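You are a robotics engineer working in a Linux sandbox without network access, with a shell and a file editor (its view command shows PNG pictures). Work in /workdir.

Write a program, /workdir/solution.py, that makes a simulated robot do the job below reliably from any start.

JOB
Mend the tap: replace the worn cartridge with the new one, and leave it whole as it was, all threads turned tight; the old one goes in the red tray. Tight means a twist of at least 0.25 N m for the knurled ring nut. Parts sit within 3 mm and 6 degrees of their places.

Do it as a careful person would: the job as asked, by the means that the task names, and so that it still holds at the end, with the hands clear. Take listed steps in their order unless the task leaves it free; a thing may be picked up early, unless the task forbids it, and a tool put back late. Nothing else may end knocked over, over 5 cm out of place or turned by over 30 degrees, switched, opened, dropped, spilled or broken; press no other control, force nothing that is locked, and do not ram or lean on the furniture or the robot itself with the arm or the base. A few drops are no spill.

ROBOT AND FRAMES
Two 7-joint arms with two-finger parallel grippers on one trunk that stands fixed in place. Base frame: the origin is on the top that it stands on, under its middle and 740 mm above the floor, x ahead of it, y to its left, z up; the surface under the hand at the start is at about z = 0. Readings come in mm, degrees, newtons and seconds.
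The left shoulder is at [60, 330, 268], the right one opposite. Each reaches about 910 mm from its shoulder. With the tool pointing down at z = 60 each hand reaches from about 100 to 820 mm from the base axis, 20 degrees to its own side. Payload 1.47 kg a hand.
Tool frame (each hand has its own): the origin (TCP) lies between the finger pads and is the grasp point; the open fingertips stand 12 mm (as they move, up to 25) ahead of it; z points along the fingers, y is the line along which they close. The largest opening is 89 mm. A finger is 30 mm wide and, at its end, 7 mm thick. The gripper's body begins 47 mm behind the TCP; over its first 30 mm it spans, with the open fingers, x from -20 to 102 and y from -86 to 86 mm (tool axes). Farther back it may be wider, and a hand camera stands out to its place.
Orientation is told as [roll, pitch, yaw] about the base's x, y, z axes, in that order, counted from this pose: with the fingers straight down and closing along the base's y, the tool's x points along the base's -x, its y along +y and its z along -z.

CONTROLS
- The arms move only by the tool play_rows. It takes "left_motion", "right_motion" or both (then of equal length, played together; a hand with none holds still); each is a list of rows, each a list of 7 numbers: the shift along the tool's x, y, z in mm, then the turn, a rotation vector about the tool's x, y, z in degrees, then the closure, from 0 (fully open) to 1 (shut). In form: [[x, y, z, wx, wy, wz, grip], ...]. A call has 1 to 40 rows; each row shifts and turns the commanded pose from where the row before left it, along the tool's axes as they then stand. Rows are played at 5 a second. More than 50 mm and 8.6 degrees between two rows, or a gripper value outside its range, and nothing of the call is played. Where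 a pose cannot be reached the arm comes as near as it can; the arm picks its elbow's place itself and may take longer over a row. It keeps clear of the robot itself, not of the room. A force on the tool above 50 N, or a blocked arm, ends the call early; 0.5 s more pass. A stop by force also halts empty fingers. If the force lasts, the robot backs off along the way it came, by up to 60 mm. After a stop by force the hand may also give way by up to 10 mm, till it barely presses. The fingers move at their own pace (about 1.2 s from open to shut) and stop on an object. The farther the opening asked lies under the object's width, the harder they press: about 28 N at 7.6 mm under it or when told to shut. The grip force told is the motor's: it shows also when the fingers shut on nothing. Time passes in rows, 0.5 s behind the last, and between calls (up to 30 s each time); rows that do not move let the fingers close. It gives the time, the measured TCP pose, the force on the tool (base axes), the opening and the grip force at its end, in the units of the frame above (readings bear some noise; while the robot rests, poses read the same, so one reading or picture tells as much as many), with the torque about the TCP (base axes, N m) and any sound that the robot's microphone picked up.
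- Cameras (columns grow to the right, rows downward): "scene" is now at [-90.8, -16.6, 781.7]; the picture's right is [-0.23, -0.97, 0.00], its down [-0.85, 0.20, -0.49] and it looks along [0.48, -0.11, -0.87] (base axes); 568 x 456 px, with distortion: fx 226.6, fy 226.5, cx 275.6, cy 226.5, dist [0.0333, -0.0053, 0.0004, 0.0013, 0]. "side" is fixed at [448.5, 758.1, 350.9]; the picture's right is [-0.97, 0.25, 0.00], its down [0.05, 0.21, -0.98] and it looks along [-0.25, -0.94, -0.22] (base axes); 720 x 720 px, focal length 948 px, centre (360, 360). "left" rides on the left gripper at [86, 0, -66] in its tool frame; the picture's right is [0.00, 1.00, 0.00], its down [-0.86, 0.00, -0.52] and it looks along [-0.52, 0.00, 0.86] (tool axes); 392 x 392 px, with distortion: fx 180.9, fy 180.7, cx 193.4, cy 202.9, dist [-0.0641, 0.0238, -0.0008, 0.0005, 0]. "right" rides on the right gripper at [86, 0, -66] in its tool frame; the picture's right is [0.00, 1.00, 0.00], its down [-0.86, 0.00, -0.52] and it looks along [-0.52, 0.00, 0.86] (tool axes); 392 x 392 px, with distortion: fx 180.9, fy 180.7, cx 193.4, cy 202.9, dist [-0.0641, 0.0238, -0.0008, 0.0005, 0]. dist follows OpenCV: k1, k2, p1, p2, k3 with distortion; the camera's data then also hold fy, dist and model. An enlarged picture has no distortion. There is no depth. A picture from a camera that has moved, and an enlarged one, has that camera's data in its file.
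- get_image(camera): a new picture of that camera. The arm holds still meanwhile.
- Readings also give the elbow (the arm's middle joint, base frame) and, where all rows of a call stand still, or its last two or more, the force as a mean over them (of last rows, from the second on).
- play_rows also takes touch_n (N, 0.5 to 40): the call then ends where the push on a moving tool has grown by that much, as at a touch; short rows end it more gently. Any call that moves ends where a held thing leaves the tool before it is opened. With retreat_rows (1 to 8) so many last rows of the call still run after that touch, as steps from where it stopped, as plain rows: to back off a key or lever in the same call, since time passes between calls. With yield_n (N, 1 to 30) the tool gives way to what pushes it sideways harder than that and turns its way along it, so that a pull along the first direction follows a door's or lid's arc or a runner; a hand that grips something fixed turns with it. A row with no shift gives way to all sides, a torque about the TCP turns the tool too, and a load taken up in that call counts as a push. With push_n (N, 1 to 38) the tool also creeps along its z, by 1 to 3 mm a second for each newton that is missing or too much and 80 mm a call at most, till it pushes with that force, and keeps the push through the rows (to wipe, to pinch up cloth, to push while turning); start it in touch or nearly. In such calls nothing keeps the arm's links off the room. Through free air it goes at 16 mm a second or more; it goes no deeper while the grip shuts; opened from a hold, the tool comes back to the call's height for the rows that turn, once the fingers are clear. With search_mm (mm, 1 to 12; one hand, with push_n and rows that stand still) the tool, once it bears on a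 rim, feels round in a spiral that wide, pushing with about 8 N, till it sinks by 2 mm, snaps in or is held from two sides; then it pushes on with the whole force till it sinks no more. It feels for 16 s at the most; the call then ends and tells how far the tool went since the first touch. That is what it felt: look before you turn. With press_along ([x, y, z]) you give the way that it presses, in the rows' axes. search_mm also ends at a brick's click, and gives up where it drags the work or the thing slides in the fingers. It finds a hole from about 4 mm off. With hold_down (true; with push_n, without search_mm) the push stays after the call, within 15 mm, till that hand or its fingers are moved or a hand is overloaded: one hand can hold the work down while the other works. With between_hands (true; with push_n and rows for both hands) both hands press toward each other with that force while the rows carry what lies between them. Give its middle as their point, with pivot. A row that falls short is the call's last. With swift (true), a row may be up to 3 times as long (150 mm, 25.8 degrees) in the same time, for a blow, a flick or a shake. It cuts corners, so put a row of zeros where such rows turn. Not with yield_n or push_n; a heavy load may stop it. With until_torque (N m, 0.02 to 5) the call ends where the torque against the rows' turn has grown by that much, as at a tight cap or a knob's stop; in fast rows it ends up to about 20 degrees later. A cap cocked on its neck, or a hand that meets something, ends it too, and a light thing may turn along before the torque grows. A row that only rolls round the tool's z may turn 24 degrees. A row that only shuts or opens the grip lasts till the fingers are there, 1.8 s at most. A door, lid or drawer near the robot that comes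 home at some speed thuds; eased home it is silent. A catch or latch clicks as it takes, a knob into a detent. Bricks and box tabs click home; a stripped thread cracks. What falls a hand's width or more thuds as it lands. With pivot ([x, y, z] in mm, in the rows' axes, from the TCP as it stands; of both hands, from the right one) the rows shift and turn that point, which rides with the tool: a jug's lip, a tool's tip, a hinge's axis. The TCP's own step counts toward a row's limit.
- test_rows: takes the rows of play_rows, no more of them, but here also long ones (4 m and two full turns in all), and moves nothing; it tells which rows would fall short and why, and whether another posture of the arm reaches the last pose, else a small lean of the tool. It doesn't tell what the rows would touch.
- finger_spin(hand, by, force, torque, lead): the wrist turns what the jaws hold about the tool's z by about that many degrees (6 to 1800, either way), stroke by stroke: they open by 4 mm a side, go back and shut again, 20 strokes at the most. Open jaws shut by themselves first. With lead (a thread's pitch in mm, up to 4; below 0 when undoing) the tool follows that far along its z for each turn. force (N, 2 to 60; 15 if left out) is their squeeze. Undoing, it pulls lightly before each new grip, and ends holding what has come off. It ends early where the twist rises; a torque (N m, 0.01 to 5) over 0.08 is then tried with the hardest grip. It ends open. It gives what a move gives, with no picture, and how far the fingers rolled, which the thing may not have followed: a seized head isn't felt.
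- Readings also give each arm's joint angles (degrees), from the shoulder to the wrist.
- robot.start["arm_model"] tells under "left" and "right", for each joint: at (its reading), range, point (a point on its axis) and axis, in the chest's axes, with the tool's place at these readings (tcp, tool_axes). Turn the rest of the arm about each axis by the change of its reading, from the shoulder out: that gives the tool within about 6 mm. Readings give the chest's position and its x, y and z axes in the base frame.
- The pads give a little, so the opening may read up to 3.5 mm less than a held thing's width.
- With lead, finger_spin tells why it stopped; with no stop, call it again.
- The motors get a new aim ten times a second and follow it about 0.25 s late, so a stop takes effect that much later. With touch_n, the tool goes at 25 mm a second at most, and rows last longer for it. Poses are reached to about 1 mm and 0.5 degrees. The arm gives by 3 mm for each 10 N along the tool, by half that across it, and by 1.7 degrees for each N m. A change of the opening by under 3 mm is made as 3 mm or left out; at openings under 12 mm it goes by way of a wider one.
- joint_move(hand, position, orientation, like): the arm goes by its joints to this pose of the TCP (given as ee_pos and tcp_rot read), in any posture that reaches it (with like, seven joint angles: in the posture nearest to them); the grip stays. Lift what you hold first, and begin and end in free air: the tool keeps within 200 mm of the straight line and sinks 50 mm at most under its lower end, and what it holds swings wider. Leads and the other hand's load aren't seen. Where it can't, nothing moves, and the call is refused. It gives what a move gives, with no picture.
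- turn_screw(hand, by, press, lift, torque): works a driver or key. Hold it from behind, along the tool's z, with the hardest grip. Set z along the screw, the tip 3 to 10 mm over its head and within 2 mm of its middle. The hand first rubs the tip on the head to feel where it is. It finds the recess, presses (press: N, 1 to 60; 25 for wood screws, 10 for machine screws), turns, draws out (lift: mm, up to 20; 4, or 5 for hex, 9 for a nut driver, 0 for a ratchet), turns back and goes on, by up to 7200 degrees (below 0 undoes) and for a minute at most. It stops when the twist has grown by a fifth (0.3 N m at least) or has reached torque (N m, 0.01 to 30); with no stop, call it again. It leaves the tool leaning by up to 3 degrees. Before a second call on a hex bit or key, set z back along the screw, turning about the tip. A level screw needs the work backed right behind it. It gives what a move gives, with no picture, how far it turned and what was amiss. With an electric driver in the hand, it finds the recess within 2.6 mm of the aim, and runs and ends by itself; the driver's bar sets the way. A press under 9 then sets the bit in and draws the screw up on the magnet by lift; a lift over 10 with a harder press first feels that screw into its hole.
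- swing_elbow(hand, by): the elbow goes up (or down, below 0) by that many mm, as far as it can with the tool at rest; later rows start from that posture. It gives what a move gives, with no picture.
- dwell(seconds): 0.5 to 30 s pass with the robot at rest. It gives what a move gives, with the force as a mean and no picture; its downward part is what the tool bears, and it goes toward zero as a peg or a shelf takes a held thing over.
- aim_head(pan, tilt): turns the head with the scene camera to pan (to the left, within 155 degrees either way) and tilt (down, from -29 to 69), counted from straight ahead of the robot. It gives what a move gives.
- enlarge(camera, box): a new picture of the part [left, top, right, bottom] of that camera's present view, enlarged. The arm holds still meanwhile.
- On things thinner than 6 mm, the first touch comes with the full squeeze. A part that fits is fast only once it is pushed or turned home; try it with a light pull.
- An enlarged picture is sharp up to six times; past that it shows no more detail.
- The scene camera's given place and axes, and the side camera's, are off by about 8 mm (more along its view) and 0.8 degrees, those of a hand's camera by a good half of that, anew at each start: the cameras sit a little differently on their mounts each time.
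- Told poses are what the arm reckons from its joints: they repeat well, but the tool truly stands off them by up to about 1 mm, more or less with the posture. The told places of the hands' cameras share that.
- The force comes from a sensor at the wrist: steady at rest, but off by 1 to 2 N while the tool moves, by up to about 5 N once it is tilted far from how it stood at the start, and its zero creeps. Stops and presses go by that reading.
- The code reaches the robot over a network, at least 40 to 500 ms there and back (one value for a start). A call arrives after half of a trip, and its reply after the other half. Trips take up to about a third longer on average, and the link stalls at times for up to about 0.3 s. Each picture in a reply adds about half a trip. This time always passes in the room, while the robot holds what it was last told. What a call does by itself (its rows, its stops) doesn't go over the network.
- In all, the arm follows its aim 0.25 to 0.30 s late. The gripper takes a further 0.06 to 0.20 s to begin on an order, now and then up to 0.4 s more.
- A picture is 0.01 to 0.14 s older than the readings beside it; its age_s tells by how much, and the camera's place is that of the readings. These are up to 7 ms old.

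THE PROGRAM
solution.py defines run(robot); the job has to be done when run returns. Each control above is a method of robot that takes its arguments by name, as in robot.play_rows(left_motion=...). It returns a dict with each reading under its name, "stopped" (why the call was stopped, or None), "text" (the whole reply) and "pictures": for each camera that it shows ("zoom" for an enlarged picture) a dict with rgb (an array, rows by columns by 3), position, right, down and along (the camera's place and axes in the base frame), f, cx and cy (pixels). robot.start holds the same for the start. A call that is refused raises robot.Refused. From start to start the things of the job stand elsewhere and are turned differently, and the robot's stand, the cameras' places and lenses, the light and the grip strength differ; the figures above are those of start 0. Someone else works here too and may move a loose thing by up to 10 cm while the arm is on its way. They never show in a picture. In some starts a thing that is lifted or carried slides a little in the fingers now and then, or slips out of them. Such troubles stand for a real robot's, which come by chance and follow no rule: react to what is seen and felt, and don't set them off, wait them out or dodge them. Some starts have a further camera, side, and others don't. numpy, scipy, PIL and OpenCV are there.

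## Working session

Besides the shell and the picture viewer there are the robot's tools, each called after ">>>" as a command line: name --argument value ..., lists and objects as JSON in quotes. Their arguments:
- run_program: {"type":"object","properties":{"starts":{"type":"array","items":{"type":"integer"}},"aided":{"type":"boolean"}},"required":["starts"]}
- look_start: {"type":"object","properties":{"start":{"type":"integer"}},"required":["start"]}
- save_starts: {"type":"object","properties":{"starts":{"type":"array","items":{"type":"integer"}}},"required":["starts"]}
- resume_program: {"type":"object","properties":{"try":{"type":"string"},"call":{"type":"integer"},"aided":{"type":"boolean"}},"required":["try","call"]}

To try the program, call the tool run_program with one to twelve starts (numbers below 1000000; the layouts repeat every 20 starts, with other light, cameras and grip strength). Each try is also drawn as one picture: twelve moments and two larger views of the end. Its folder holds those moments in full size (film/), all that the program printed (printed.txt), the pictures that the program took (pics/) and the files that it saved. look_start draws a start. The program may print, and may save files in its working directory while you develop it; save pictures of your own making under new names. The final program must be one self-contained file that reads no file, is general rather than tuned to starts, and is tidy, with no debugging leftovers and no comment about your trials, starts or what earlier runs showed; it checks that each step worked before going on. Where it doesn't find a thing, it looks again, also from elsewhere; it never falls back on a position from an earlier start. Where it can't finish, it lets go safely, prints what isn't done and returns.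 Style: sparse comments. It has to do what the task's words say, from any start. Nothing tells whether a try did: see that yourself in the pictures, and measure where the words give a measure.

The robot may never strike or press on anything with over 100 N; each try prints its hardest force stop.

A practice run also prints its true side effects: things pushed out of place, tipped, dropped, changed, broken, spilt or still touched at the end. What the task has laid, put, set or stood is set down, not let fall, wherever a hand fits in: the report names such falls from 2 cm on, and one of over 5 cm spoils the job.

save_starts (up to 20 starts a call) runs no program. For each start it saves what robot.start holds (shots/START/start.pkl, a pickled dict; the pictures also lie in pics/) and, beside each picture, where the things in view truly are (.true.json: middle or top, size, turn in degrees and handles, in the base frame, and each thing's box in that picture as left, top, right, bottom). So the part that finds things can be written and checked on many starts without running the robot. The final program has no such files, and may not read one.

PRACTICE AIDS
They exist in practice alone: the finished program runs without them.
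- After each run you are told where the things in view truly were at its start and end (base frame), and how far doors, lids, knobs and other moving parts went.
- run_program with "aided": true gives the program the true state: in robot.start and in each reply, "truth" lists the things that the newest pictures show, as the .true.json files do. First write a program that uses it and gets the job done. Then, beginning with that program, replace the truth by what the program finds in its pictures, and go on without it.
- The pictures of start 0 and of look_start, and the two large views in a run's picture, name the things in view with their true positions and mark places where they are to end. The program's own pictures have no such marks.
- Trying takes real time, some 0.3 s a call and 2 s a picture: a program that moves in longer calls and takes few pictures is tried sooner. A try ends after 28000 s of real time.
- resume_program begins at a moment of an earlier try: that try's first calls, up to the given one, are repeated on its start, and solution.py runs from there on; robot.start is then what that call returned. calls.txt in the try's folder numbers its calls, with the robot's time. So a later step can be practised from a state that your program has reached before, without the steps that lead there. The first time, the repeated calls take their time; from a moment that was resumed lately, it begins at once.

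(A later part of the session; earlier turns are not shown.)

```bash
cd /workdir && cat src/1_geom.py src/3_*.py
```

```text
"""Replace a mixer tap's cartridge. Units: mm, degrees, N.

The left arm does the job and finds everything with its hand camera, by fitting outlines of the parts.
The right arm helps only to pick up a fallen part and to turn it upright.
"""
import contextlib
import functools
import itertools
import math

import cv2
import numpy as np
from scipy import ndimage
from scipy.optimize import least_squares, minimize
from scipy.spatial.transform import Rotation

UP = np.array([0.0, 0.0, 1.0])
FLAT = np.array([1.0, 1.0, 0.0])


class Mishap(Exception):
    """A step went wrong and may be tried again."""


class NoRoom(Mishap):
    """The hand cannot get to a place."""


class GiveUp(Exception):
    """The job cannot be finished."""


# Geometry

def unit(angle):
    angle = np.radians(angle)
    return np.stack([np.cos(angle), np.sin(angle), 0 * angle], -1)


def bearing(vector):
    return math.degrees(math.atan2(vector[1], vector[0]))


def wrap(angle):
    return (angle + 180) % 360 - 180


def span(vector):
    return np.linalg.norm(np.asarray(vector)[..., :2], axis=-1)


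def turned(yaw=0.0, pitch=0.0, roll=0.0):
    return Rotation.from_euler("xyz", [roll, pitch, yaw], degrees=True).as_matrix()


def lattice(xs, ys, zs):
    return np.stack(np.meshgrid(xs, ys, zs, indexing="ij"), -1).reshape(-1, 3).astype(float)


def around(reach, step):
    return step * np.arange(-(reach // step), reach // step + 1)


class Pose:
    def __init__(self, origin, axes=np.eye(3)):
        self.origin, self.axes = np.array(origin, float), axes

    def __call__(self, points):
        return self.origin + np.asarray(points) @ self.axes.T

    def __matmul__(self, other):
        return Pose(self(other.origin), self.axes @ other.axes)

    def inverse(self):
        return Pose(-self.origin @ self.axes, self.axes.T)

    @property
    def heading(self):
        return bearing(self.axes[:, 0])

    @property
    def tilt(self):
        return math.degrees(math.acos(np.clip(self.axes[2, 2], -1, 1)))


class Solid:
    """A box between two corners in a frame, or the upright cylinder inside that box."""

    def __init__(self, pose, low, high, cylinder=False):
        self.pose, self.back, self.cylinder = pose, pose.inverse(), cylinder
        self.low, self.high = np.array(low, float), np.array(high, float)

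    @classmethod
    def post(cls, pose, radius, height):
        return cls(pose, (-radius, -radius, 0), (radius, radius, height), True)

    def gap(self, points):
        local = self.back(points)
        out = np.maximum(self.low - local, local - self.high)
        if self.cylinder:
            out = np.stack([span(local) - self.high[0], out[..., 2]], -1)
        return np.linalg.norm(np.maximum(out, 0), axis=-1) + np.minimum(out.max(-1), 0)

    def corners(self):
        if self.cylinder:
            ring = self.high[0] * unit(np.arange(0, 360, 30))
            return self.pose(np.vstack([ring, ring + self.high[2] * UP]))
        return self.pose(lattice(*zip(self.low, self.high)))


class Shape:
    """A turned part: its (radius, height) profile, plus a handle along x and painted dots.

    smooth: heights at which the profile bends without a crease, so that it shows only from the side.
    """

    def __init__(self, profile, handle=None, dots=(), smooth=()):
        self.profile, self.dots, self.smooth = np.array(profile, float), dots, smooth
        self.radius, self.height = self.profile.max(0)
        self.handle = Solid(Pose((0, 0, 0)), *handle) if handle else None
        self.skin = np.vstack([r * unit(np.arange(0, 360, 30)) + h * UP for r, h in profile if r > 0])
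        if handle:
            (x0, y0, z0), (x1, y1, z1) = handle
            self.skin = np.vstack([self.skin, lattice(np.linspace(x0, x1, 5), (y0, y1), (z0, z1))])
        section = cv2.fillPoly(np.zeros((400, 160), np.uint8), [np.int32(4 * self.profile + [0, 8])], 1)
        self.section = cv2.erode(section, np.ones((5, 5), np.uint8)) > 0
        grid = lattice(around(90, 3), around(27, 3), range(0, 80, 3))
        self.body = grid[self.contains(grid)]

    def solids(self, pose):
        tiers = ((15, 40), (11, 56), (5, 78)) if self is CARTRIDGE else ((self.radius, self.height),)
        solids = [Solid.post(pose, *tier) for tier in tiers]
        return solids + ([Solid(pose, self.handle.low, self.handle.high)] if self.handle else [])

    def laid(self, point, axes):
        """The pose in which the part, so turned, rests with its middle over a point."""
        return Pose(point - self.height / 2 * axes[:, 2] * FLAT - (self.skin @ axes[2]).min() * UP, axes)

    def middle(self, pose):
        return pose(self.height / 2 * UP)

    def contains(self, points):
        rows = np.clip(4 * points[..., 2] + 8, 0, 399).astype(int)
        inside = self.section[rows, np.clip(4 * span(points), 0, 159).astype(int)]
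        return inside | (self.handle.gap(points) < -0.5) if self.handle else inside

    def outline(self, eye):
        """Points on the edges that an eye sees, and the edges' directions, in the part's frame."""
        points, directions, lines = [], [], []
        rings = [(0, r, h) for r, h in self.profile if r > 0] + list(self.dots)
        for side, radius, height in rings:
            angles = np.linspace(0, 360, max(14, int(2.5 * radius)), endpoint=False)
            if height in self.smooth:
                ray = eye - height * UP
                angles = angles[unit(angles) @ ray - radius < 0.45 * np.linalg.norm(ray)]
            points.append(radius * unit(angles) + [0, side, height])
            directions.append(unit(angles + 90))
        for (r0, h0), (r1, h1) in zip(self.profile, self.profile[1:]):
            if h0 - h1 > 5 and abs(r0 - r1) < 1 and span(eye) > r0 > 0:
                for sign in (-1, 1):
                    rim = r0 * unit(bearing(eye) + sign * math.degrees(math.acos(r0 / span(eye))))
                    lines.append((rim + h0 * UP, rim + h1 * UP))
        if self.handle:
            lines += [(a, b) for a, b in itertools.combinations(self.handle.corners(), 2)
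                      if np.count_nonzero(a - b) == 1 and max(a[0], b[0]) > 2 * self.radius]
        for a, b in lines:
            length = np.linalg.norm(b - a)
            points.append(np.linspace(a, b, int(length / 3) + 3)[1:-1])
            directions.append(np.tile((b - a) / length, (len(points[-1]), 1)))
        points, directions = np.vstack(points), np.vstack(directions)
        rays = (eye - points) / np.linalg.norm(eye - points, axis=1, keepdims=True)
        seen = ~self.contains(points + rays * np.r_[1:50:0.7, 50:90:3][:, None, None]).any(0)
        return points[seen], directions[seen]


LEVER = Shape([(0, 27), (18.9, 27), (21.1, 22.3), (21.1, 15.4), (20.9, 0), (0, 0)],
              handle=((18, -9.5, 20.2), (87, 9.5, 26)), dots=((4, 2.8, 27), (-4, 2.8, 27)), smooth=(22.3, 15.4))
DOME = Shape([(11.9, 32.9), (22.4, 30.5), (26.1, 23.8), (25.7, 0), (23.5, 0), (23.5, 23), (21, 29)])
NUT = Shape([(12.5, 17.8), (22.2, 17.6), (22.2, 0), (19, 0), (19, 15), (11.7, 16.4)])
CARTRIDGE = Shape([(0, 77.8), (4.2, 77.8), (5.1, 76.5), (5.1, 55.6), (10, 55.6), (11.1, 54), (11.1, 40),
                   (14.9, 40), (14.9, 1.6), (0, 0)])


# Arms. A stance is a hand's place with its yaw, pitch and roll; the yaw counts whole turns of the wrist.
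# A hand's frame is its tool frame turned upright, so that its camera stands out along -x.

TOOL = np.diag([-1.0, 1.0, -1.0])
SHOULDER = np.array([60.0, 330.0, 0.0])
EYE, WRIST = np.array([-86.0, 0.0, 66.0]), 250 * UP
FOREARM = ((76, 0, 0), (76, -45, 0), (76, -90, 0), (130, 0, 30), (180, 0, 60))  # from the wrist, x to the shoulder
ELBOW, ELBOW_ROOM = (430, 0, 0), 45  # likewise, with the hand high
REACH = (160, 690)
WIDEST = 88.8
FINGERTIPS = 25
SLACK = 13
POSTURE = [40, -25, 0, 120, 0, 85, 0]


def stance(point, yaw, pitch=0.0, roll=0.0):
    return np.array([*point, yaw, pitch, roll])


def frame(place):
    return Pose(place[:3], turned(*place[3:]))


def raised(place, by):
    return place + stance(by * UP, 0)


def backed(place, by):
    return stance(frame(place)(by * UP), *place[3:])


def carried(place, old, new):
    """A stance moved along with a thing that went from an old pose to a new one."""
    change = new @ old.inverse()
    return stance(change(place[:3]), place[3] + change.heading, place[4])


def yaws(first=0.0, step=15):
    return first + np.arange(-360, 450, step)


def girth(shape, pose):
    """How wide a part is between the fingers, given its pose in the hand's frame."""
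    x, y, z = pose(shape.skin).T
    return 2 * abs(y[(abs(x) < 20) & (z > -FINGERTIPS - 3)]).max(initial=0)


def hand_boxes(opening):
    """Corners of boxes round a hand's body, camera, wrist and fingers, in the hand's frame."""
    boxes = [((-20, -45, 47), (20, 45, 77)), ((-38, -50, 77), (38, 50, 200)), ((-104, -20, 47), (-70, 20, 100)),
             ((-50, -50, 200), (50, 50, 300))]
    for out, low, high in ((12, -24, 2), (24, 2, 42), (42, 42, 77)):
        boxes += [((-15, y, low), (15, y + out, high)) for y in (opening / 2, -opening / 2 - out)]
    return boxes


@functools.lru_cache
def hull(opening):
    """Points on those boxes."""
    return np.vstack([lattice(*(np.linspace(a, b, 2 + int(b - a > 25) + int(b - a > 80)) for a, b in zip(*box)))
                      for box in hand_boxes(opening)])


class Arm:
    def __init__(self, robot, side):
        self.robot, self.side, self.reply = robot, side, robot.start
        self.sign = 1 if side == "left" else -1
        self.shoulder = SHOULDER * [1, self.sign, 1]
        self.opening, self.sounds = min(self.width, WIDEST), ""
        self.error, self.green, self.lens = np.zeros(6), None, None
        self.held = self.hold = None
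        self.blocks = []  # where the wrist was when the arm could not go on
        self.wall = -np.inf  # y of a wall to its right
        self.aim = stance(self.position, self.easy_yaw(self.position) + self.sign * self.read("joint angles")[6])
        self.aim = self.measured

    def easy_yaw(self, point):
        """The yaw at which the wrist stands in the middle of its range."""
        return 180 * self.sign + bearing(point[:3] - self.shoulder)

    def read(self, name):
        return np.array(self.reply[f"{self.side}_{name}"], float)

    @property
    def position(self):
        return self.read("ee_pos")

    @property
    def force(self):
        return self.read("contact_force")

    @property
    def width(self):
        return float(self.read("gripper_width"))

    @property
    def elbow_room(self):
        return self.read("elbow")[1] - self.wall - ELBOW_ROOM

    @property
    def measured(self):
        roll, pitch, yaw = self.read("tcp_rot")
        return np.array([*self.position, self.aim[3] + wrap(yaw - self.aim[3]), pitch, roll])

    @property
    def hand(self):
        return frame(self.measured)

    def solids(self):
        forearm = np.linspace(self.hand(WRIST), self.read("elbow"), 5)
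        return ([Solid(self.hand, *box) for box in hand_boxes(self.width)]
                + [Solid.post(Pose(point - 45 * UP), 45, 90) for point in forearm])

    def call(self, control, **arguments):
        reply = getattr(self.robot, control)(**arguments)
        self.reply = {**self.reply, **reply}
        self.sounds += reply["text"].partition("heard:")[2].split("\n")[0]
        return reply

    def rows(self, start, goal, step, turn):
        change = goal - start
        count = math.ceil(max(np.linalg.norm(change[:3]) / step, np.abs(change[3:]).sum() / turn, 1))
        frames = [frame(place) for place in np.linspace(start, goal, count + 1)]
        moves = [before.inverse() @ after for before, after in zip(frames, frames[1:])]
        return [[*TOOL @ move.origin, *TOOL @ Rotation.from_matrix(move.axes).as_rotvec(degrees=True),
                 1 - self.opening / WIDEST] for move in moves]

    def can_follow(self, places):
        legs = zip([self.aim, *places], places)
        rows = [row for start, goal in legs for row in self.rows(start, goal, 120, 45)]
        return "fall short" not in self.robot.test_rows(**{f"{self.side}_motion": rows})["text"]

    def move(self, goal, step=35, turn=8, hold=0, **guard):
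        """Go straight to a stance. True if the guard, a touch or a twist, ended the move."""
        rows = self.rows(self.aim, goal, step, turn) + self.rows(goal, goal, step, turn) * hold
        while rows:
            room = self.elbow_room
            count = int(np.clip(room / 20, 1, min(40, len(rows))))
            reply = self.call("play_rows", **{f"{self.side}_motion": rows[:count]}, **guard)
            self.aim, rows = self.aim + (goal - self.aim) * count / len(rows), rows[count:]
            stopped = reply["stopped"] or self.elbow_room < min(0, room - 2) and "the wall blocked the elbow's way"
            if stopped:
                self.aim = self.measured
                if guard and "asked" in stopped:
                    return True
                if "left the tool" in stopped and self.opening > 0:
                    return self.move(goal, step, turn, hold, **guard)
                if "blocked" in stopped:
                    self.blocks.append(Solid.post(Pose(self.hand(WRIST) - 100 * UP), 40, 120))
                raise Mishap(stopped)
        return False

    def reach(self, goal, within=0.5, **pace):
        """Go to a stance in free air, and correct by the readings."""
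        self.move(goal, hold=1, **pace)
        for _ in range(2):
            if np.abs(self.measured - goal).max() < within:
                return
            self.aim = self.measured
            self.move(goal, hold=1, **pace)
        if np.abs(self.measured - goal).max() > within + 2:
            self.aim = self.measured
            raise Mishap("the arm fell short")

    def rest(self, rows=1):
        self.move(self.aim, hold=rows - 1)

    def jaws(self, opening):
        self.opening = min(opening, WIDEST)
        self.rest(3)

    def bear(self, height, limit, zero):
        """Push or pull toward a height in small steps, giving way sideways, up to a force or a sound."""
        way, heard = np.sign(height - self.position[2]), self.sounds
        for _ in range(45):
            force = self.force - zero
            if way * (height - self.position[2]) < 0.3 or abs(force[2]) > limit or self.sounds != heard:
                return
            self.move(self.aim + stance(0.1 * force * FLAT + 2 * way * UP, 0), hold=2)

    def relax(self):
        self.move(self.measured, hold=1)

    def raise_elbow(self):
        """Bring the elbow back over the line from shoulder to wrist when it has drifted sideways."""
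        if abs((self.read("elbow") - self.shoulder) @ unit(self.easy_yaw(self.hand(WRIST)) + 90)) > 70:
            self.call("swing_elbow", hand=self.side, by=150)

    @property
    def twisted(self):
        """Whether the shoulder or the wrist has turned over, as it may in a hand-over."""
        joints = self.read("joint angles")
        return max(abs(joints[2]), abs(joints[4])) > 100 or joints[5] < 0

    def untwist(self, point):
        self.aim = stance(point, self.easy_yaw(point))
        try:
            self.call("joint_move", hand=self.side, position=list(point), orientation=[0, 0, wrap(self.aim[3])],
                      like=POSTURE)
        finally:
            self.aim = self.measured

    def view(self, picture):
        return View(picture, self.error, self.green)

    def look(self):
        picture = self.call("get_image", camera=self.side)["pictures"][self.side]
        self.lens = picture, self.hand
        if self.green is None:
            self.green = View(picture, self.error, 0).table_tint()
        return self.view(picture)

    def zoom(self, centre, half):
        """An enlarged view of so many mm round a point."""
        if not self.lens:
            self.look()
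        picture, hand = self.lens
        view, point = self.view(picture), hand(self.hand.inverse()(centre))
        size = min(picture["rgb"].shape[:2])
        half = int(np.clip(half * view.scale(point), 20, size // 2))
        x, y = (int(np.clip(value, half, size - half)) for value in view.project(point))
        reply = self.call("enlarge", camera=self.side, box=[x - half, y - half, x + half, y + half])
        return self.view(reply["pictures"]["zoom"])
```

```bash
cd /workdir && cat src/2_vision.py src/4_bench.py
```

```text
# Vision

class View:
    """A picture whose camera is corrected by a mounting error: a shift and a turn in its own axes."""

    def __init__(self, picture, error, green):
        self.picture, self.green = picture, green
        axes = np.array([picture["right"], picture["down"], picture["along"]], float).T
        self.camera = Pose(picture["position"], axes) @ Pose(error[:3], turned(*error[:2:-1]))
        self.eye, self.axes = self.camera.origin, self.camera.axes
        self.fields = {}

    def project(self, points):
        local = (np.asarray(points) - self.eye) @ self.axes
        depth = np.maximum(local[..., 2], 1)
        x, y = np.clip(local[..., 0] / depth, -2, 2), np.clip(local[..., 1] / depth, -2, 2)
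        if "dist" in self.picture:
            k1, k2, p1, p2, k3 = self.picture["dist"]
            r2 = x * x + y * y
            gain = 1 + r2 * (k1 + r2 * (k2 + r2 * k3))
            x, y = (x * gain + 2 * p1 * x * y + p2 * (r2 + 2 * x * x),
                    y * gain + 2 * p2 * x * y + p1 * (r2 + 2 * y * y))
        f = self.picture["f"]
        return np.stack([f * x + self.picture["cx"], self.picture.get("fy", f) * y + self.picture["cy"]], -1)

    def scale(self, point):
        return self.picture["f"] / ((point - self.eye) @ self.axes[:, 2])

    def sample(self, image, points):
        """Values of an image under a two-dimensional array of points; zero outside the picture."""
        return cv2.remap(np.float32(image), np.float32(self.project(points)), None, cv2.INTER_LINEAR)

    def logs(self, blur):
        return np.log(cv2.GaussianBlur(np.float32(self.picture["rgb"]), (0, 0), blur) + 8)

    def tint(self):
        logs = self.logs(0.8)
        return np.dstack([logs[..., 0] - logs[..., 1], logs[..., 2] - logs[..., 1]]) - self.green

    def table_tint(self):
        """The tint of the table, which is the least red of the large surfaces."""
        tints = self.tint()[:220].reshape(-1, 2)
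        rough = np.median(tints[tints[:, 0] < np.percentile(tints[:, 0], 20)], 0)
        return np.median(tints[span(tints - rough) < 0.1], 0)

    def colour(self, *names):
        """Where any of the named colours shows. Chrome is what has none of the others."""
        red, blue = np.moveaxis(self.tint(), -1, 0)
        colours = {"table": np.hypot(red - 0.02, blue - 0.01) < 0.09,
                   "wood": (abs(red - 0.34) < 0.13) & (abs(blue + 0.21) < 0.18),
                   "red": (red > 0.45) & (blue > -0.15),
                   "blue": blue - red > 0.35,
                   "brass": (blue < -0.45) & (red > 0.1)}
        colours.update(chrome=~np.any([*colours.values()], 0), paper=np.hypot(red - 0.16, blue - 0.13) < 0.09)
        return np.any([colours[name] for name in names], 0)

    def edges(self, blur):
        """Edge direction as a unit vector at twice its angle, so that light and dark sides agree."""
        if blur not in self.fields:
            logs = self.logs(1.4)
            gx, gy = cv2.Sobel(logs, -1, 1, 0) / 8, cv2.Sobel(logs, -1, 0, 1) / 8
            xx, yy, xy = (gx * gx).sum(2), (gy * gy).sum(2), (gx * gy).sum(2)
            field = np.dstack([yy - xx, -2 * xy]) / (xx + yy + 0.03 ** 2)[..., None]
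            self.fields[blur] = cv2.GaussianBlur(field, (0, 0), blur)
        return self.fields[blur]

    def bare(self, *colours):
        """Where a surface of such a colour shows with nothing on it, not even chrome that mirrors it."""
        return ndimage.binary_erosion(self.colour(*colours) & (span(self.edges(0.8)) < 0.4), iterations=4)

    def agreement(self, outline, pose, shifts, blur):
        """How well the picture's edges follow an outline at a pose, for each of the shifts."""
        points = pose(outline[0])
        along = self.project(points + 0.1 * outline[1] @ pose.axes.T) - self.project(points)
        angle = 2 * np.arctan2(along[:, 1], along[:, 0])
        found = self.sample(self.edges(blur), points + shifts[:, None])
        return (found[..., 0] @ np.cos(angle) + found[..., 1] @ np.sin(angle)) / len(points)


def fits(views, shape, guesses, reach, frees):
    """Poses near the guesses that fit the views best, each with a score from 0 to 1.

    Each entry of frees names what is refined: shifts along x, y, z and turns a, b, c about them.
    """
    def outlines(pose):
        return [shape.outline(pose.inverse()(view.eye)) for view in views]

    def scores(lines, pose, shifts, blur):
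        return np.mean([view.agreement(line, pose, shifts, blur) for view, line in zip(views, lines)], 0)

    def varied(pose, free, values):
        change = np.zeros(6)
        change[["xyzabc".index(name) for name in free]] = values
        turn = Rotation.from_rotvec(np.radians(2 * change[3:])).as_matrix()
        return Pose(pose.origin + change[:3], turn @ pose.axes)

    def refine(pose, free):
        for blur, size in ((coarse, step), (0.8, 0.5)):
            lines = outlines(pose)
            simplex = size * np.vstack([np.zeros(len(free)), np.eye(len(free))])
            best = minimize(lambda x: -scores(lines, varied(pose, free, x), np.zeros((1, 3)), blur)[0], simplex[0],
                            method="Nelder-Mead", bounds=[(-10, 10)] * len(free),
                            options=dict(initial_simplex=simplex, xatol=0.05, fatol=1e-3))
            pose = varied(pose, free, best.x)
        return pose, -best.fun

    step, coarse = (1.5, 2.5) if max(reach) <= 12 else (2, 2.5) if len(views) > 1 else (2.5, 5)
    shifts = lattice(*(around(r, step) for r in reach))
    rough = []
    for guess in guesses:
        values = scores(outlines(guess), guess, shifts, coarse)
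        rough.append((Pose(guess.origin + shifts[values.argmax()], guess.axes), values.max()))
    rough.sort(key=lambda item: -item[1])
    tilts = [round(pose.tilt) for pose, _ in rough]
    return [refine(pose, free) for rank, (pose, _) in enumerate(rough) for free in frees
            if rank < 4 or tilts[:rank].count(tilts[rank]) < 2]


def best_of(scored):
    return max(scored, key=lambda item: item[1])


def fit(views, shape, guesses, reach, free):
    return best_of(fits(views, shape, guesses, reach, [free]))


def find_lug(view, pose):
    """The cartridge's pose turned so that x points at its red lug, or None if no lug shows."""
    lug = lattice((15.5, 16.7, 17.8), np.linspace(-2.2, 2.2, 7), (32, 35, 38, 40))
    points = np.array([pose(lug @ turned(angle).T) for angle in range(360)])
    red = view.sample(np.clip(view.tint()[..., 0] / 0.5, 0, 1) * ~view.colour("brass"), points).mean(1)
    contrast = red - np.maximum(np.roll(red, 25), np.roll(red, -25))
    peak = int(ndimage.gaussian_filter1d(contrast, 2, mode="wrap").argmax())
    return Pose(pose.origin, pose.axes @ turned(peak)) if contrast[peak] > 0.35 else None


class Plan:
    """Colours of several views laid on a level plane, except where a sheet stands in the way."""

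    STEP = 4
    XS, YS = np.arange(-100, 860, STEP), np.arange(-700, 700, STEP)

    def __init__(self, views, height, sheet=None):
        self.views, self.sheet = views, sheet
        self.points = lattice(self.XS, self.YS, [height]).reshape(len(self.XS), len(self.YS), 3)

    def visible(self, view):
        if not self.sheet:
            return True
        eye, points = self.sheet.back(view.eye), self.sheet.back(self.points)
        share = np.clip(eye[0] / (eye[0] - points[..., :1] + 1e-9), 0, 1)
        return self.sheet.gap(self.sheet.pose(eye + share * (points - eye))) > 1

    def layer(self, colour):
        return np.max([view.sample(view.colour(colour), self.points) * self.visible(view) for view in self.views], 0)

    def match(self, patches, headings, region, least):
        """The pose at which patches (colour, weight, x0, x1, half width) collect most, or None if too little."""
        offsets = around(260, self.STEP)
        window = lattice(offsets, offsets, [0]).reshape(len(offsets), len(offsets), 3)
        layers = {colour: self.layer(colour) for colour, *_ in patches}
        allowed, best = region.gap(self.points) <= 0, (None, least)
        for heading in headings:
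            x, y = window @ unit(heading), window @ unit(heading + 90)
            total = 0
            for colour, weight, x0, x1, half in patches:
                kernel = np.float32((x > x0) & (x < x1) & (abs(y) < half))
                total = total + cv2.filter2D(layers[colour], -1, kernel * weight / kernel.sum())
            total = np.where(allowed, total, -1)
            if total.max() > best[1]:
                near = ndimage.label(total > total.max() - 0.01)[0]
                place = self.points[near == near.flat[total.argmax()]].mean(0) * FLAT
                best = Pose(place, turned(heading)), total.max()
        return best[0]


# The bench

CEILING = 330  # keeps the wrist under the wall shelf
CRUISE = 100
OUTLOOKS = ((300, 100, 20), (230, -20, 0), (260, -60, 200), (330, 220, 200), (420, -20, 110), (400, 250, 60))
BOARD = (("wood", 2, -56, 56, 71), ("wood", -1.5, -90, 90, 105))
TRAY = (("red", 2, -66, 66, 51), ("red", -1.7, -86, 86, 71))
LEAFLET = (("paper", 1, 0, 30, 210), ("table", 1, -30, -4, 240), ("table", -3, 0, 30, 210), ("table", 2, 0, 30, 250))
BLUE_BODY = (("blue", 1, -12, 12, 12),)
BOARD_TOP, TRAY_FLOOR = 15, 4
BACK_WALL, SIDE_WALL = 450, 685  # room behind the tap and to its right
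BASE = Pose((0, 0, 0))
ROBOT = (*(Solid.post(Pose(SHOULDER * [1, side, 1]), *size) for side in (1, -1) for size in ((66, 14), (52, 340))),
         Solid.post(BASE, 54, 45), Solid(BASE, (-80, -28, 40), (80, 28, 110)),
         Solid(BASE, (-95, -25, 0), (15, 25, 800)))


class Part:
    """seat: height of its foot on the tap. grip: height of the TCP over its foot. width: what the jaws then read.

    facing: for a part that must point along the spout, its best heading in the hand.
    tips: the opening with which the fingertips press on its top.
    likeness: the score from which a fit is sure to be this part.
    """

    def __init__(self, name, shape, colours, seat, grip, width, facing=None, tips=4):
        self.name, self.shape, self.colours = name, shape, colours
        self.seat, self.grip, self.width, self.facing, self.tips = seat, grip, width, facing, tips
        self.opening, self.likeness, self.pose = width + 19, 0.38 if shape is CARTRIDGE else 0.48, None


class Bench:
    """What is known of the work place, and how the left hand gets about in it and looks at it."""

    def __init__(self, robot):
        self.arm = self.left = Arm(robot, "left")
        self.right = Arm(robot, "right")
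        self.lever = Part("lever", LEVER, ["chrome"], 144, 23, 41.6, facing=0, tips=12)
        self.dome = Part("dome", DOME, ["chrome"], 105, 26, 51.3, tips=23)
        self.nut = Part("ring nut", NUT, ["brass"], 108, 24, 44.4)
        self.worn = Part("worn cartridge", CARTRIDGE, ["wood", "brass"], 82, 67, 21.7)
        self.new = Part("new cartridge", CARTRIDGE, ["blue", "brass"], 82, 67, 21.7, facing=165)
        self.parts = (self.lever, self.dome, self.nut, self.worn, self.new)
        self.tap = self.tray = self.leaflet = None
        self.snags = []  # where the fingertips met something unknown

    @property
    def other(self):
        return self.right if self.arm is self.left else self.left

    def seat(self, part):
        return self.tap @ Pose(part.seat * UP)

    def on_tap(self, point):
        return span(point[:3] - self.tap.origin) < 8

    def in_tray(self, points):
        return (np.abs(self.tray.inverse()(points))[..., :2] < (62, 47)).all(-1)

    def floor(self, points):
        """Height of the surface under points: the board, the tray or the table."""
        on_board = (np.abs(self.tap.inverse()(points))[..., :2] < (56, 71)).all(-1)
        return BOARD_TOP * on_board + TRAY_FLOOR * self.in_tray(points)

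    def solids(self, part=None, tap=True):
        """All known things but the part; without tap, not the tap and what is on it either."""
        solids = [*ROBOT] + ([self.leaflet] if self.leaflet else [])
        if self.tap:
            solids += [Solid(self.tap, (-2000, -2000, 0), (-BACK_WALL, 2000, 2000)),
                       Solid(self.tap, (-2000, SIDE_WALL, 0), (2000, 2000, 2000))]
        if self.tray:
            solids += [Solid(self.tray @ Pose((0, 0, 0), turned(side)), (x - 6, -y - 5, 0), (x + 6, y + 5, 25))
                       for side, x, y in ((0, 64, 50), (90, 49, 65), (180, 64, 50), (270, 49, 65))]
        if self.tap and tap:
            solids += [Solid(self.tap, (-56, -71, 0), (56, 71, 10)), Solid(self.tap, (-12, -86, 0), (12, 86, 10)),
                       Solid.post(self.tap, 26, 117), Solid(self.tap, (0, -12, 40), (124, 12, 82))]
        for other in self.parts:
            rests = other.pose and other not in (part, self.left.held, self.right.held)
            if rests and (tap or not self.on_tap(other.pose.origin)):
                solids += other.shape.solids(other.pose)
        return solids

    def room(self, points, part=None, tap=True):
        """The least gap between known things and each row of points."""
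        return np.min([solid.gap(points).min(-1) for solid in self.solids(part, tap)], 0)

    def opening(self, place, part):
        """How wide the jaws must stand at a stance to clear the part."""
        if self.arm.held:
            return min(round(self.arm.width + SLACK), WIDEST)
        if not part.pose or place[2] > part.pose(part.shape.skin)[:, 2].max() + FINGERTIPS:
            return self.arm.opening
        return min(round(girth(part.shape, frame(place).inverse() @ part.pose) + SLACK), WIDEST)

    def arm_room(self, arm, wrist):
        links = Pose(wrist, turned(arm.easy_yaw(wrist)))
        room = self.leaflet.gap(links(FOREARM)).min() - 50 if self.leaflet else np.inf
        return min([room, links(ELBOW)[1] - arm.wall - ELBOW_ROOM, *(block.gap(wrist) for block in arm.blocks)])

    def hand_room(self, place, part):
        hand, solids = frame(place), self.solids(part, not self.on_tap(place)) + self.snags
        opening, corners = self.opening(place, part), np.vstack([solid.corners() for solid in solids])
        gaps = [Solid(hand, *box).gap(corners).min() for box in hand_boxes(opening)]
        gaps += [solid.gap(hand(hull(opening))).min() for solid in solids]
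        return min(*gaps, self.arm_room(self.arm, hand(WRIST)))

    def ways(self, goal):
        """Level ways to over a stance, past all known things, best first. The hand turns as it goes, or at a stop."""
        arm, start = self.arm, self.arm.aim
        body = hull(round(max(arm.opening, arm.width)))
        if arm.held:
            body = np.vstack([body, arm.hold(arm.held.shape.skin)])
        solids = self.solids() + [solid for solid in self.other.solids() if solid.gap(frame(start)(body)).min() > 10]
        stops = [start[:3] + share * (goal - start)[:3] for share in (0, 1, 0.7, 0.4)]
        courses = [[start, goal]] + [[start, np.r_[stop, start[3:]], np.r_[stop, goal[3:]], goal] for stop in stops]
        for lowest in sorted({start[2], goal[2]}, reverse=True):
            ways = []
            for course in courses:
                path = np.vstack([np.linspace(a, b, 2 + int(span(b - a) / 35 + np.abs(b - a)[3:].sum() / 20))
                                  for a, b in zip(course, course[1:])])
                swept = np.vstack([frame(raised(place, -place[2]))(body) for place in path])
                for height in np.linspace(lowest, max(lowest, CEILING), 16):
                    high = height + swept[:, 2].min() > (CRUISE if span(goal - start) > 25 else 20)
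                    if high and all(solid.gap(swept + height * UP).min() > 10 for solid in solids):
                        ways.append([raised(place, height - place[2]) for place in course])
                        break
                if ways and ways[-1][0][2] < lowest + 40:
                    yield ways.pop()
            yield from sorted(ways, key=lambda way: way[0][2] // 40)

    def travel(self, goal, onward=()):
        """Go up, across and down to a stance. False if there is no way that the arm can follow."""
        arm = self.arm
        for way in self.ways(goal):
            if arm.can_follow([*way, goal, *onward]):
                for place in way:
                    if np.abs(place - arm.aim).max() > 1:
                        arm.move(place, step=self.pace)
                arm.raise_elbow()
                arm.reach(goal, within=1.5, step=self.pace)
                return True
        return False

    @property
    def pace(self):
        return 15 if self.arm.held or self.arm is self.right else 35

    def strain(self, place):
        return abs(place[3] - self.arm.easy_yaw(place))

    def in_reach(self, place):
        wrist = frame(place)(WRIST) - self.arm.shoulder
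        return self.strain(place) < 165 and REACH[0] < span(wrist) < REACH[1] and abs(bearing(wrist)) < 105

    def approach(self, options, lift, part, then=0 * UP):
        """Travel to so far short of the best of some (stance, cost) options that has room and is in reach.

        then: a shift that the arm must be able to make from that stance.
        """
        ranked = []
        for goal, cost in options:
            room, strain = self.in_reach(goal) and self.hand_room(goal, part), self.strain(goal)
            if room > 3:
                cost += 3 * max(0, 25 - room) + 0.05 * strain + max(0, strain - 130)
                ranked.append((cost, goal))
        for _, goal in sorted(ranked, key=lambda item: item[0])[:25]:
            if not self.arm.held:
                self.arm.opening = self.opening(goal, part)
            if self.travel(backed(goal, lift), [goal, goal + stance(then, 0)]):
                return goal
        raise NoRoom("the hand has no room")

    def sight(self, part, guess, reach, free="xy", view=None):
        """The part's pose near a guess as the camera sees it now, or None."""
        view = view or self.arm.zoom(part.shape.middle(guess), 45 + reach[0] / 2)
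        turns, free = (around(max(8, reach[0]), 8), free + "c") if part is self.lever else ((0,), free)
        pose, score = fit([view], part.shape, [Pose(guess.origin, turned(t) @ guess.axes) for t in turns], reach, free)
        return pose if score > 0.3 else None

    def sweep(self):
        """Wide views of the bench, one more each time."""
        views = []
        for x, y, yaw in OUTLOOKS:
            if self.travel(stance((x, y, CEILING), yaw)):
                views.append(self.arm.look())
                yield views

    def stow(self, arm):
        """Put an empty hand out of the other one's way."""
        active, self.arm = self.arm, arm
        side = np.clip(self.right.wall + 180, -420, -260)
        home = stance((290, 400, CEILING), 180) if arm is self.left else stance((470, side, CEILING), -40)
        try:
            if not self.travel(home):
                raise NoRoom(f"the {arm.side} hand cannot make way")
        finally:
            self.arm = active

    def use(self, arm):
        if arm is not self.arm:
            self.stow(self.arm)
            self.arm = arm

    def survey(self):
        """Find the tap, the leaflet, the tray and the new cartridge."""
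        self.right.opening = 0
        self.right.move(raised(self.right.aim, CEILING - self.right.aim[2]))
        if self.right.aim[1] > -60:
            self.right.move(stance((470, -60, CEILING), -15))
        self.right.move(stance((470, -260, CEILING), -40))
        self.left.move(raised(self.left.aim, CEILING - self.left.aim[2]))
        for views in self.sweep():
            if len(views) >= 3 and self.lay_out(views):
                break
        if not (self.tap and self.tray):
            raise GiveUp("the tap or the tray was not found")
        self.calibrate()
        self.right.wall = self.tap.origin[1] - SIDE_WALL
        self.stow(self.right)
        self.lay_out([self.arm.view(view.picture) for view in views], tap=self.tap)
        for part in (self.lever, self.dome, self.nut, self.worn):
            part.pose = self.seat(part)

    def lay_out(self, views, tap=None):
        region = Solid(BASE, (-40, -400, -1), (570, 500, 50))
        self.tap = tap or Plan(views, BOARD_TOP).match(BOARD, range(150, 211, 6), region, 0.8)
        if not self.tap:
            return False
        behind = Solid(self.tap, (110 - BACK_WALL, -350, -1), (-60, 350, 50))
        foot = Plan(views, 0).match(LEAFLET, range(-45, 46, 3), behind, 1.5)
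        if foot:
            self.leaflet = Solid(foot @ Pose((-10, 0, 0), turned(pitch=27)), (0, -225, -100), (200, 225, 305))
        self.tray = Plan(views, 14, self.leaflet).match(TRAY, range(0, 180, 10), region, 0.6) or self.tray
        self.new.pose = Plan(views, 22, self.leaflet).match(BLUE_BODY, [0], region, 0.3) or self.new.pose
        return self.leaflet and self.tray and self.new.pose

    def calibrate(self):
        """Find the tap's axis and the camera's mounting error from the lever, seen from all round."""
        def misfit(values):
            seat = Pose((*values[6:8], self.lever.seat), turned(values[8]))
            misses = [values[:3] / 5, values[3:6] / 0.6]
            for picture, seen in sightings:
                camera = View(picture, values[:6], 0).camera
                pose = camera @ seen
                miss = (pose(top) - seat(top)) @ camera.axes
                ray = seen(top) / np.linalg.norm(seen(top))
                misses += [np.cross(miss, ray) / 0.3, [miss @ ray / 2, wrap(pose.heading - seat.heading) / 0.8]]
            return np.concatenate(misses)

        top, sightings, easy = self.lever.shape.height * UP, [], self.arm.easy_yaw(self.tap.origin)
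        values = np.r_[self.arm.error, self.tap.origin[:2], self.tap.heading]
        for height, turn in ((285, 110), (210, 110), (210, 40), (210, -40), (210, -110), (285, -110), (250, 0)):
            self.lever.pose = self.seat(self.lever)
            if not self.travel(stance(self.tap(height * UP), easy + turn)):
                continue
            reach = (6, 6, 6) if sightings else (35, 35, 10)
            view = self.arm.zoom(self.lever.pose(top / 2), 45 + reach[0])
            pose = self.sight(self.lever, self.lever.pose, reach, "xyz", view)
            if pose:
                sightings.append((view.picture, view.camera.inverse() @ pose))
                values = least_squares(misfit, values, loss="soft_l1").x
                self.arm.error, self.tap = values[:6], Pose((*values[6:8], 0), turned(values[8]))
        if len(sightings) < 4:
            raise GiveUp("the tap's lever was not seen well enough")
```

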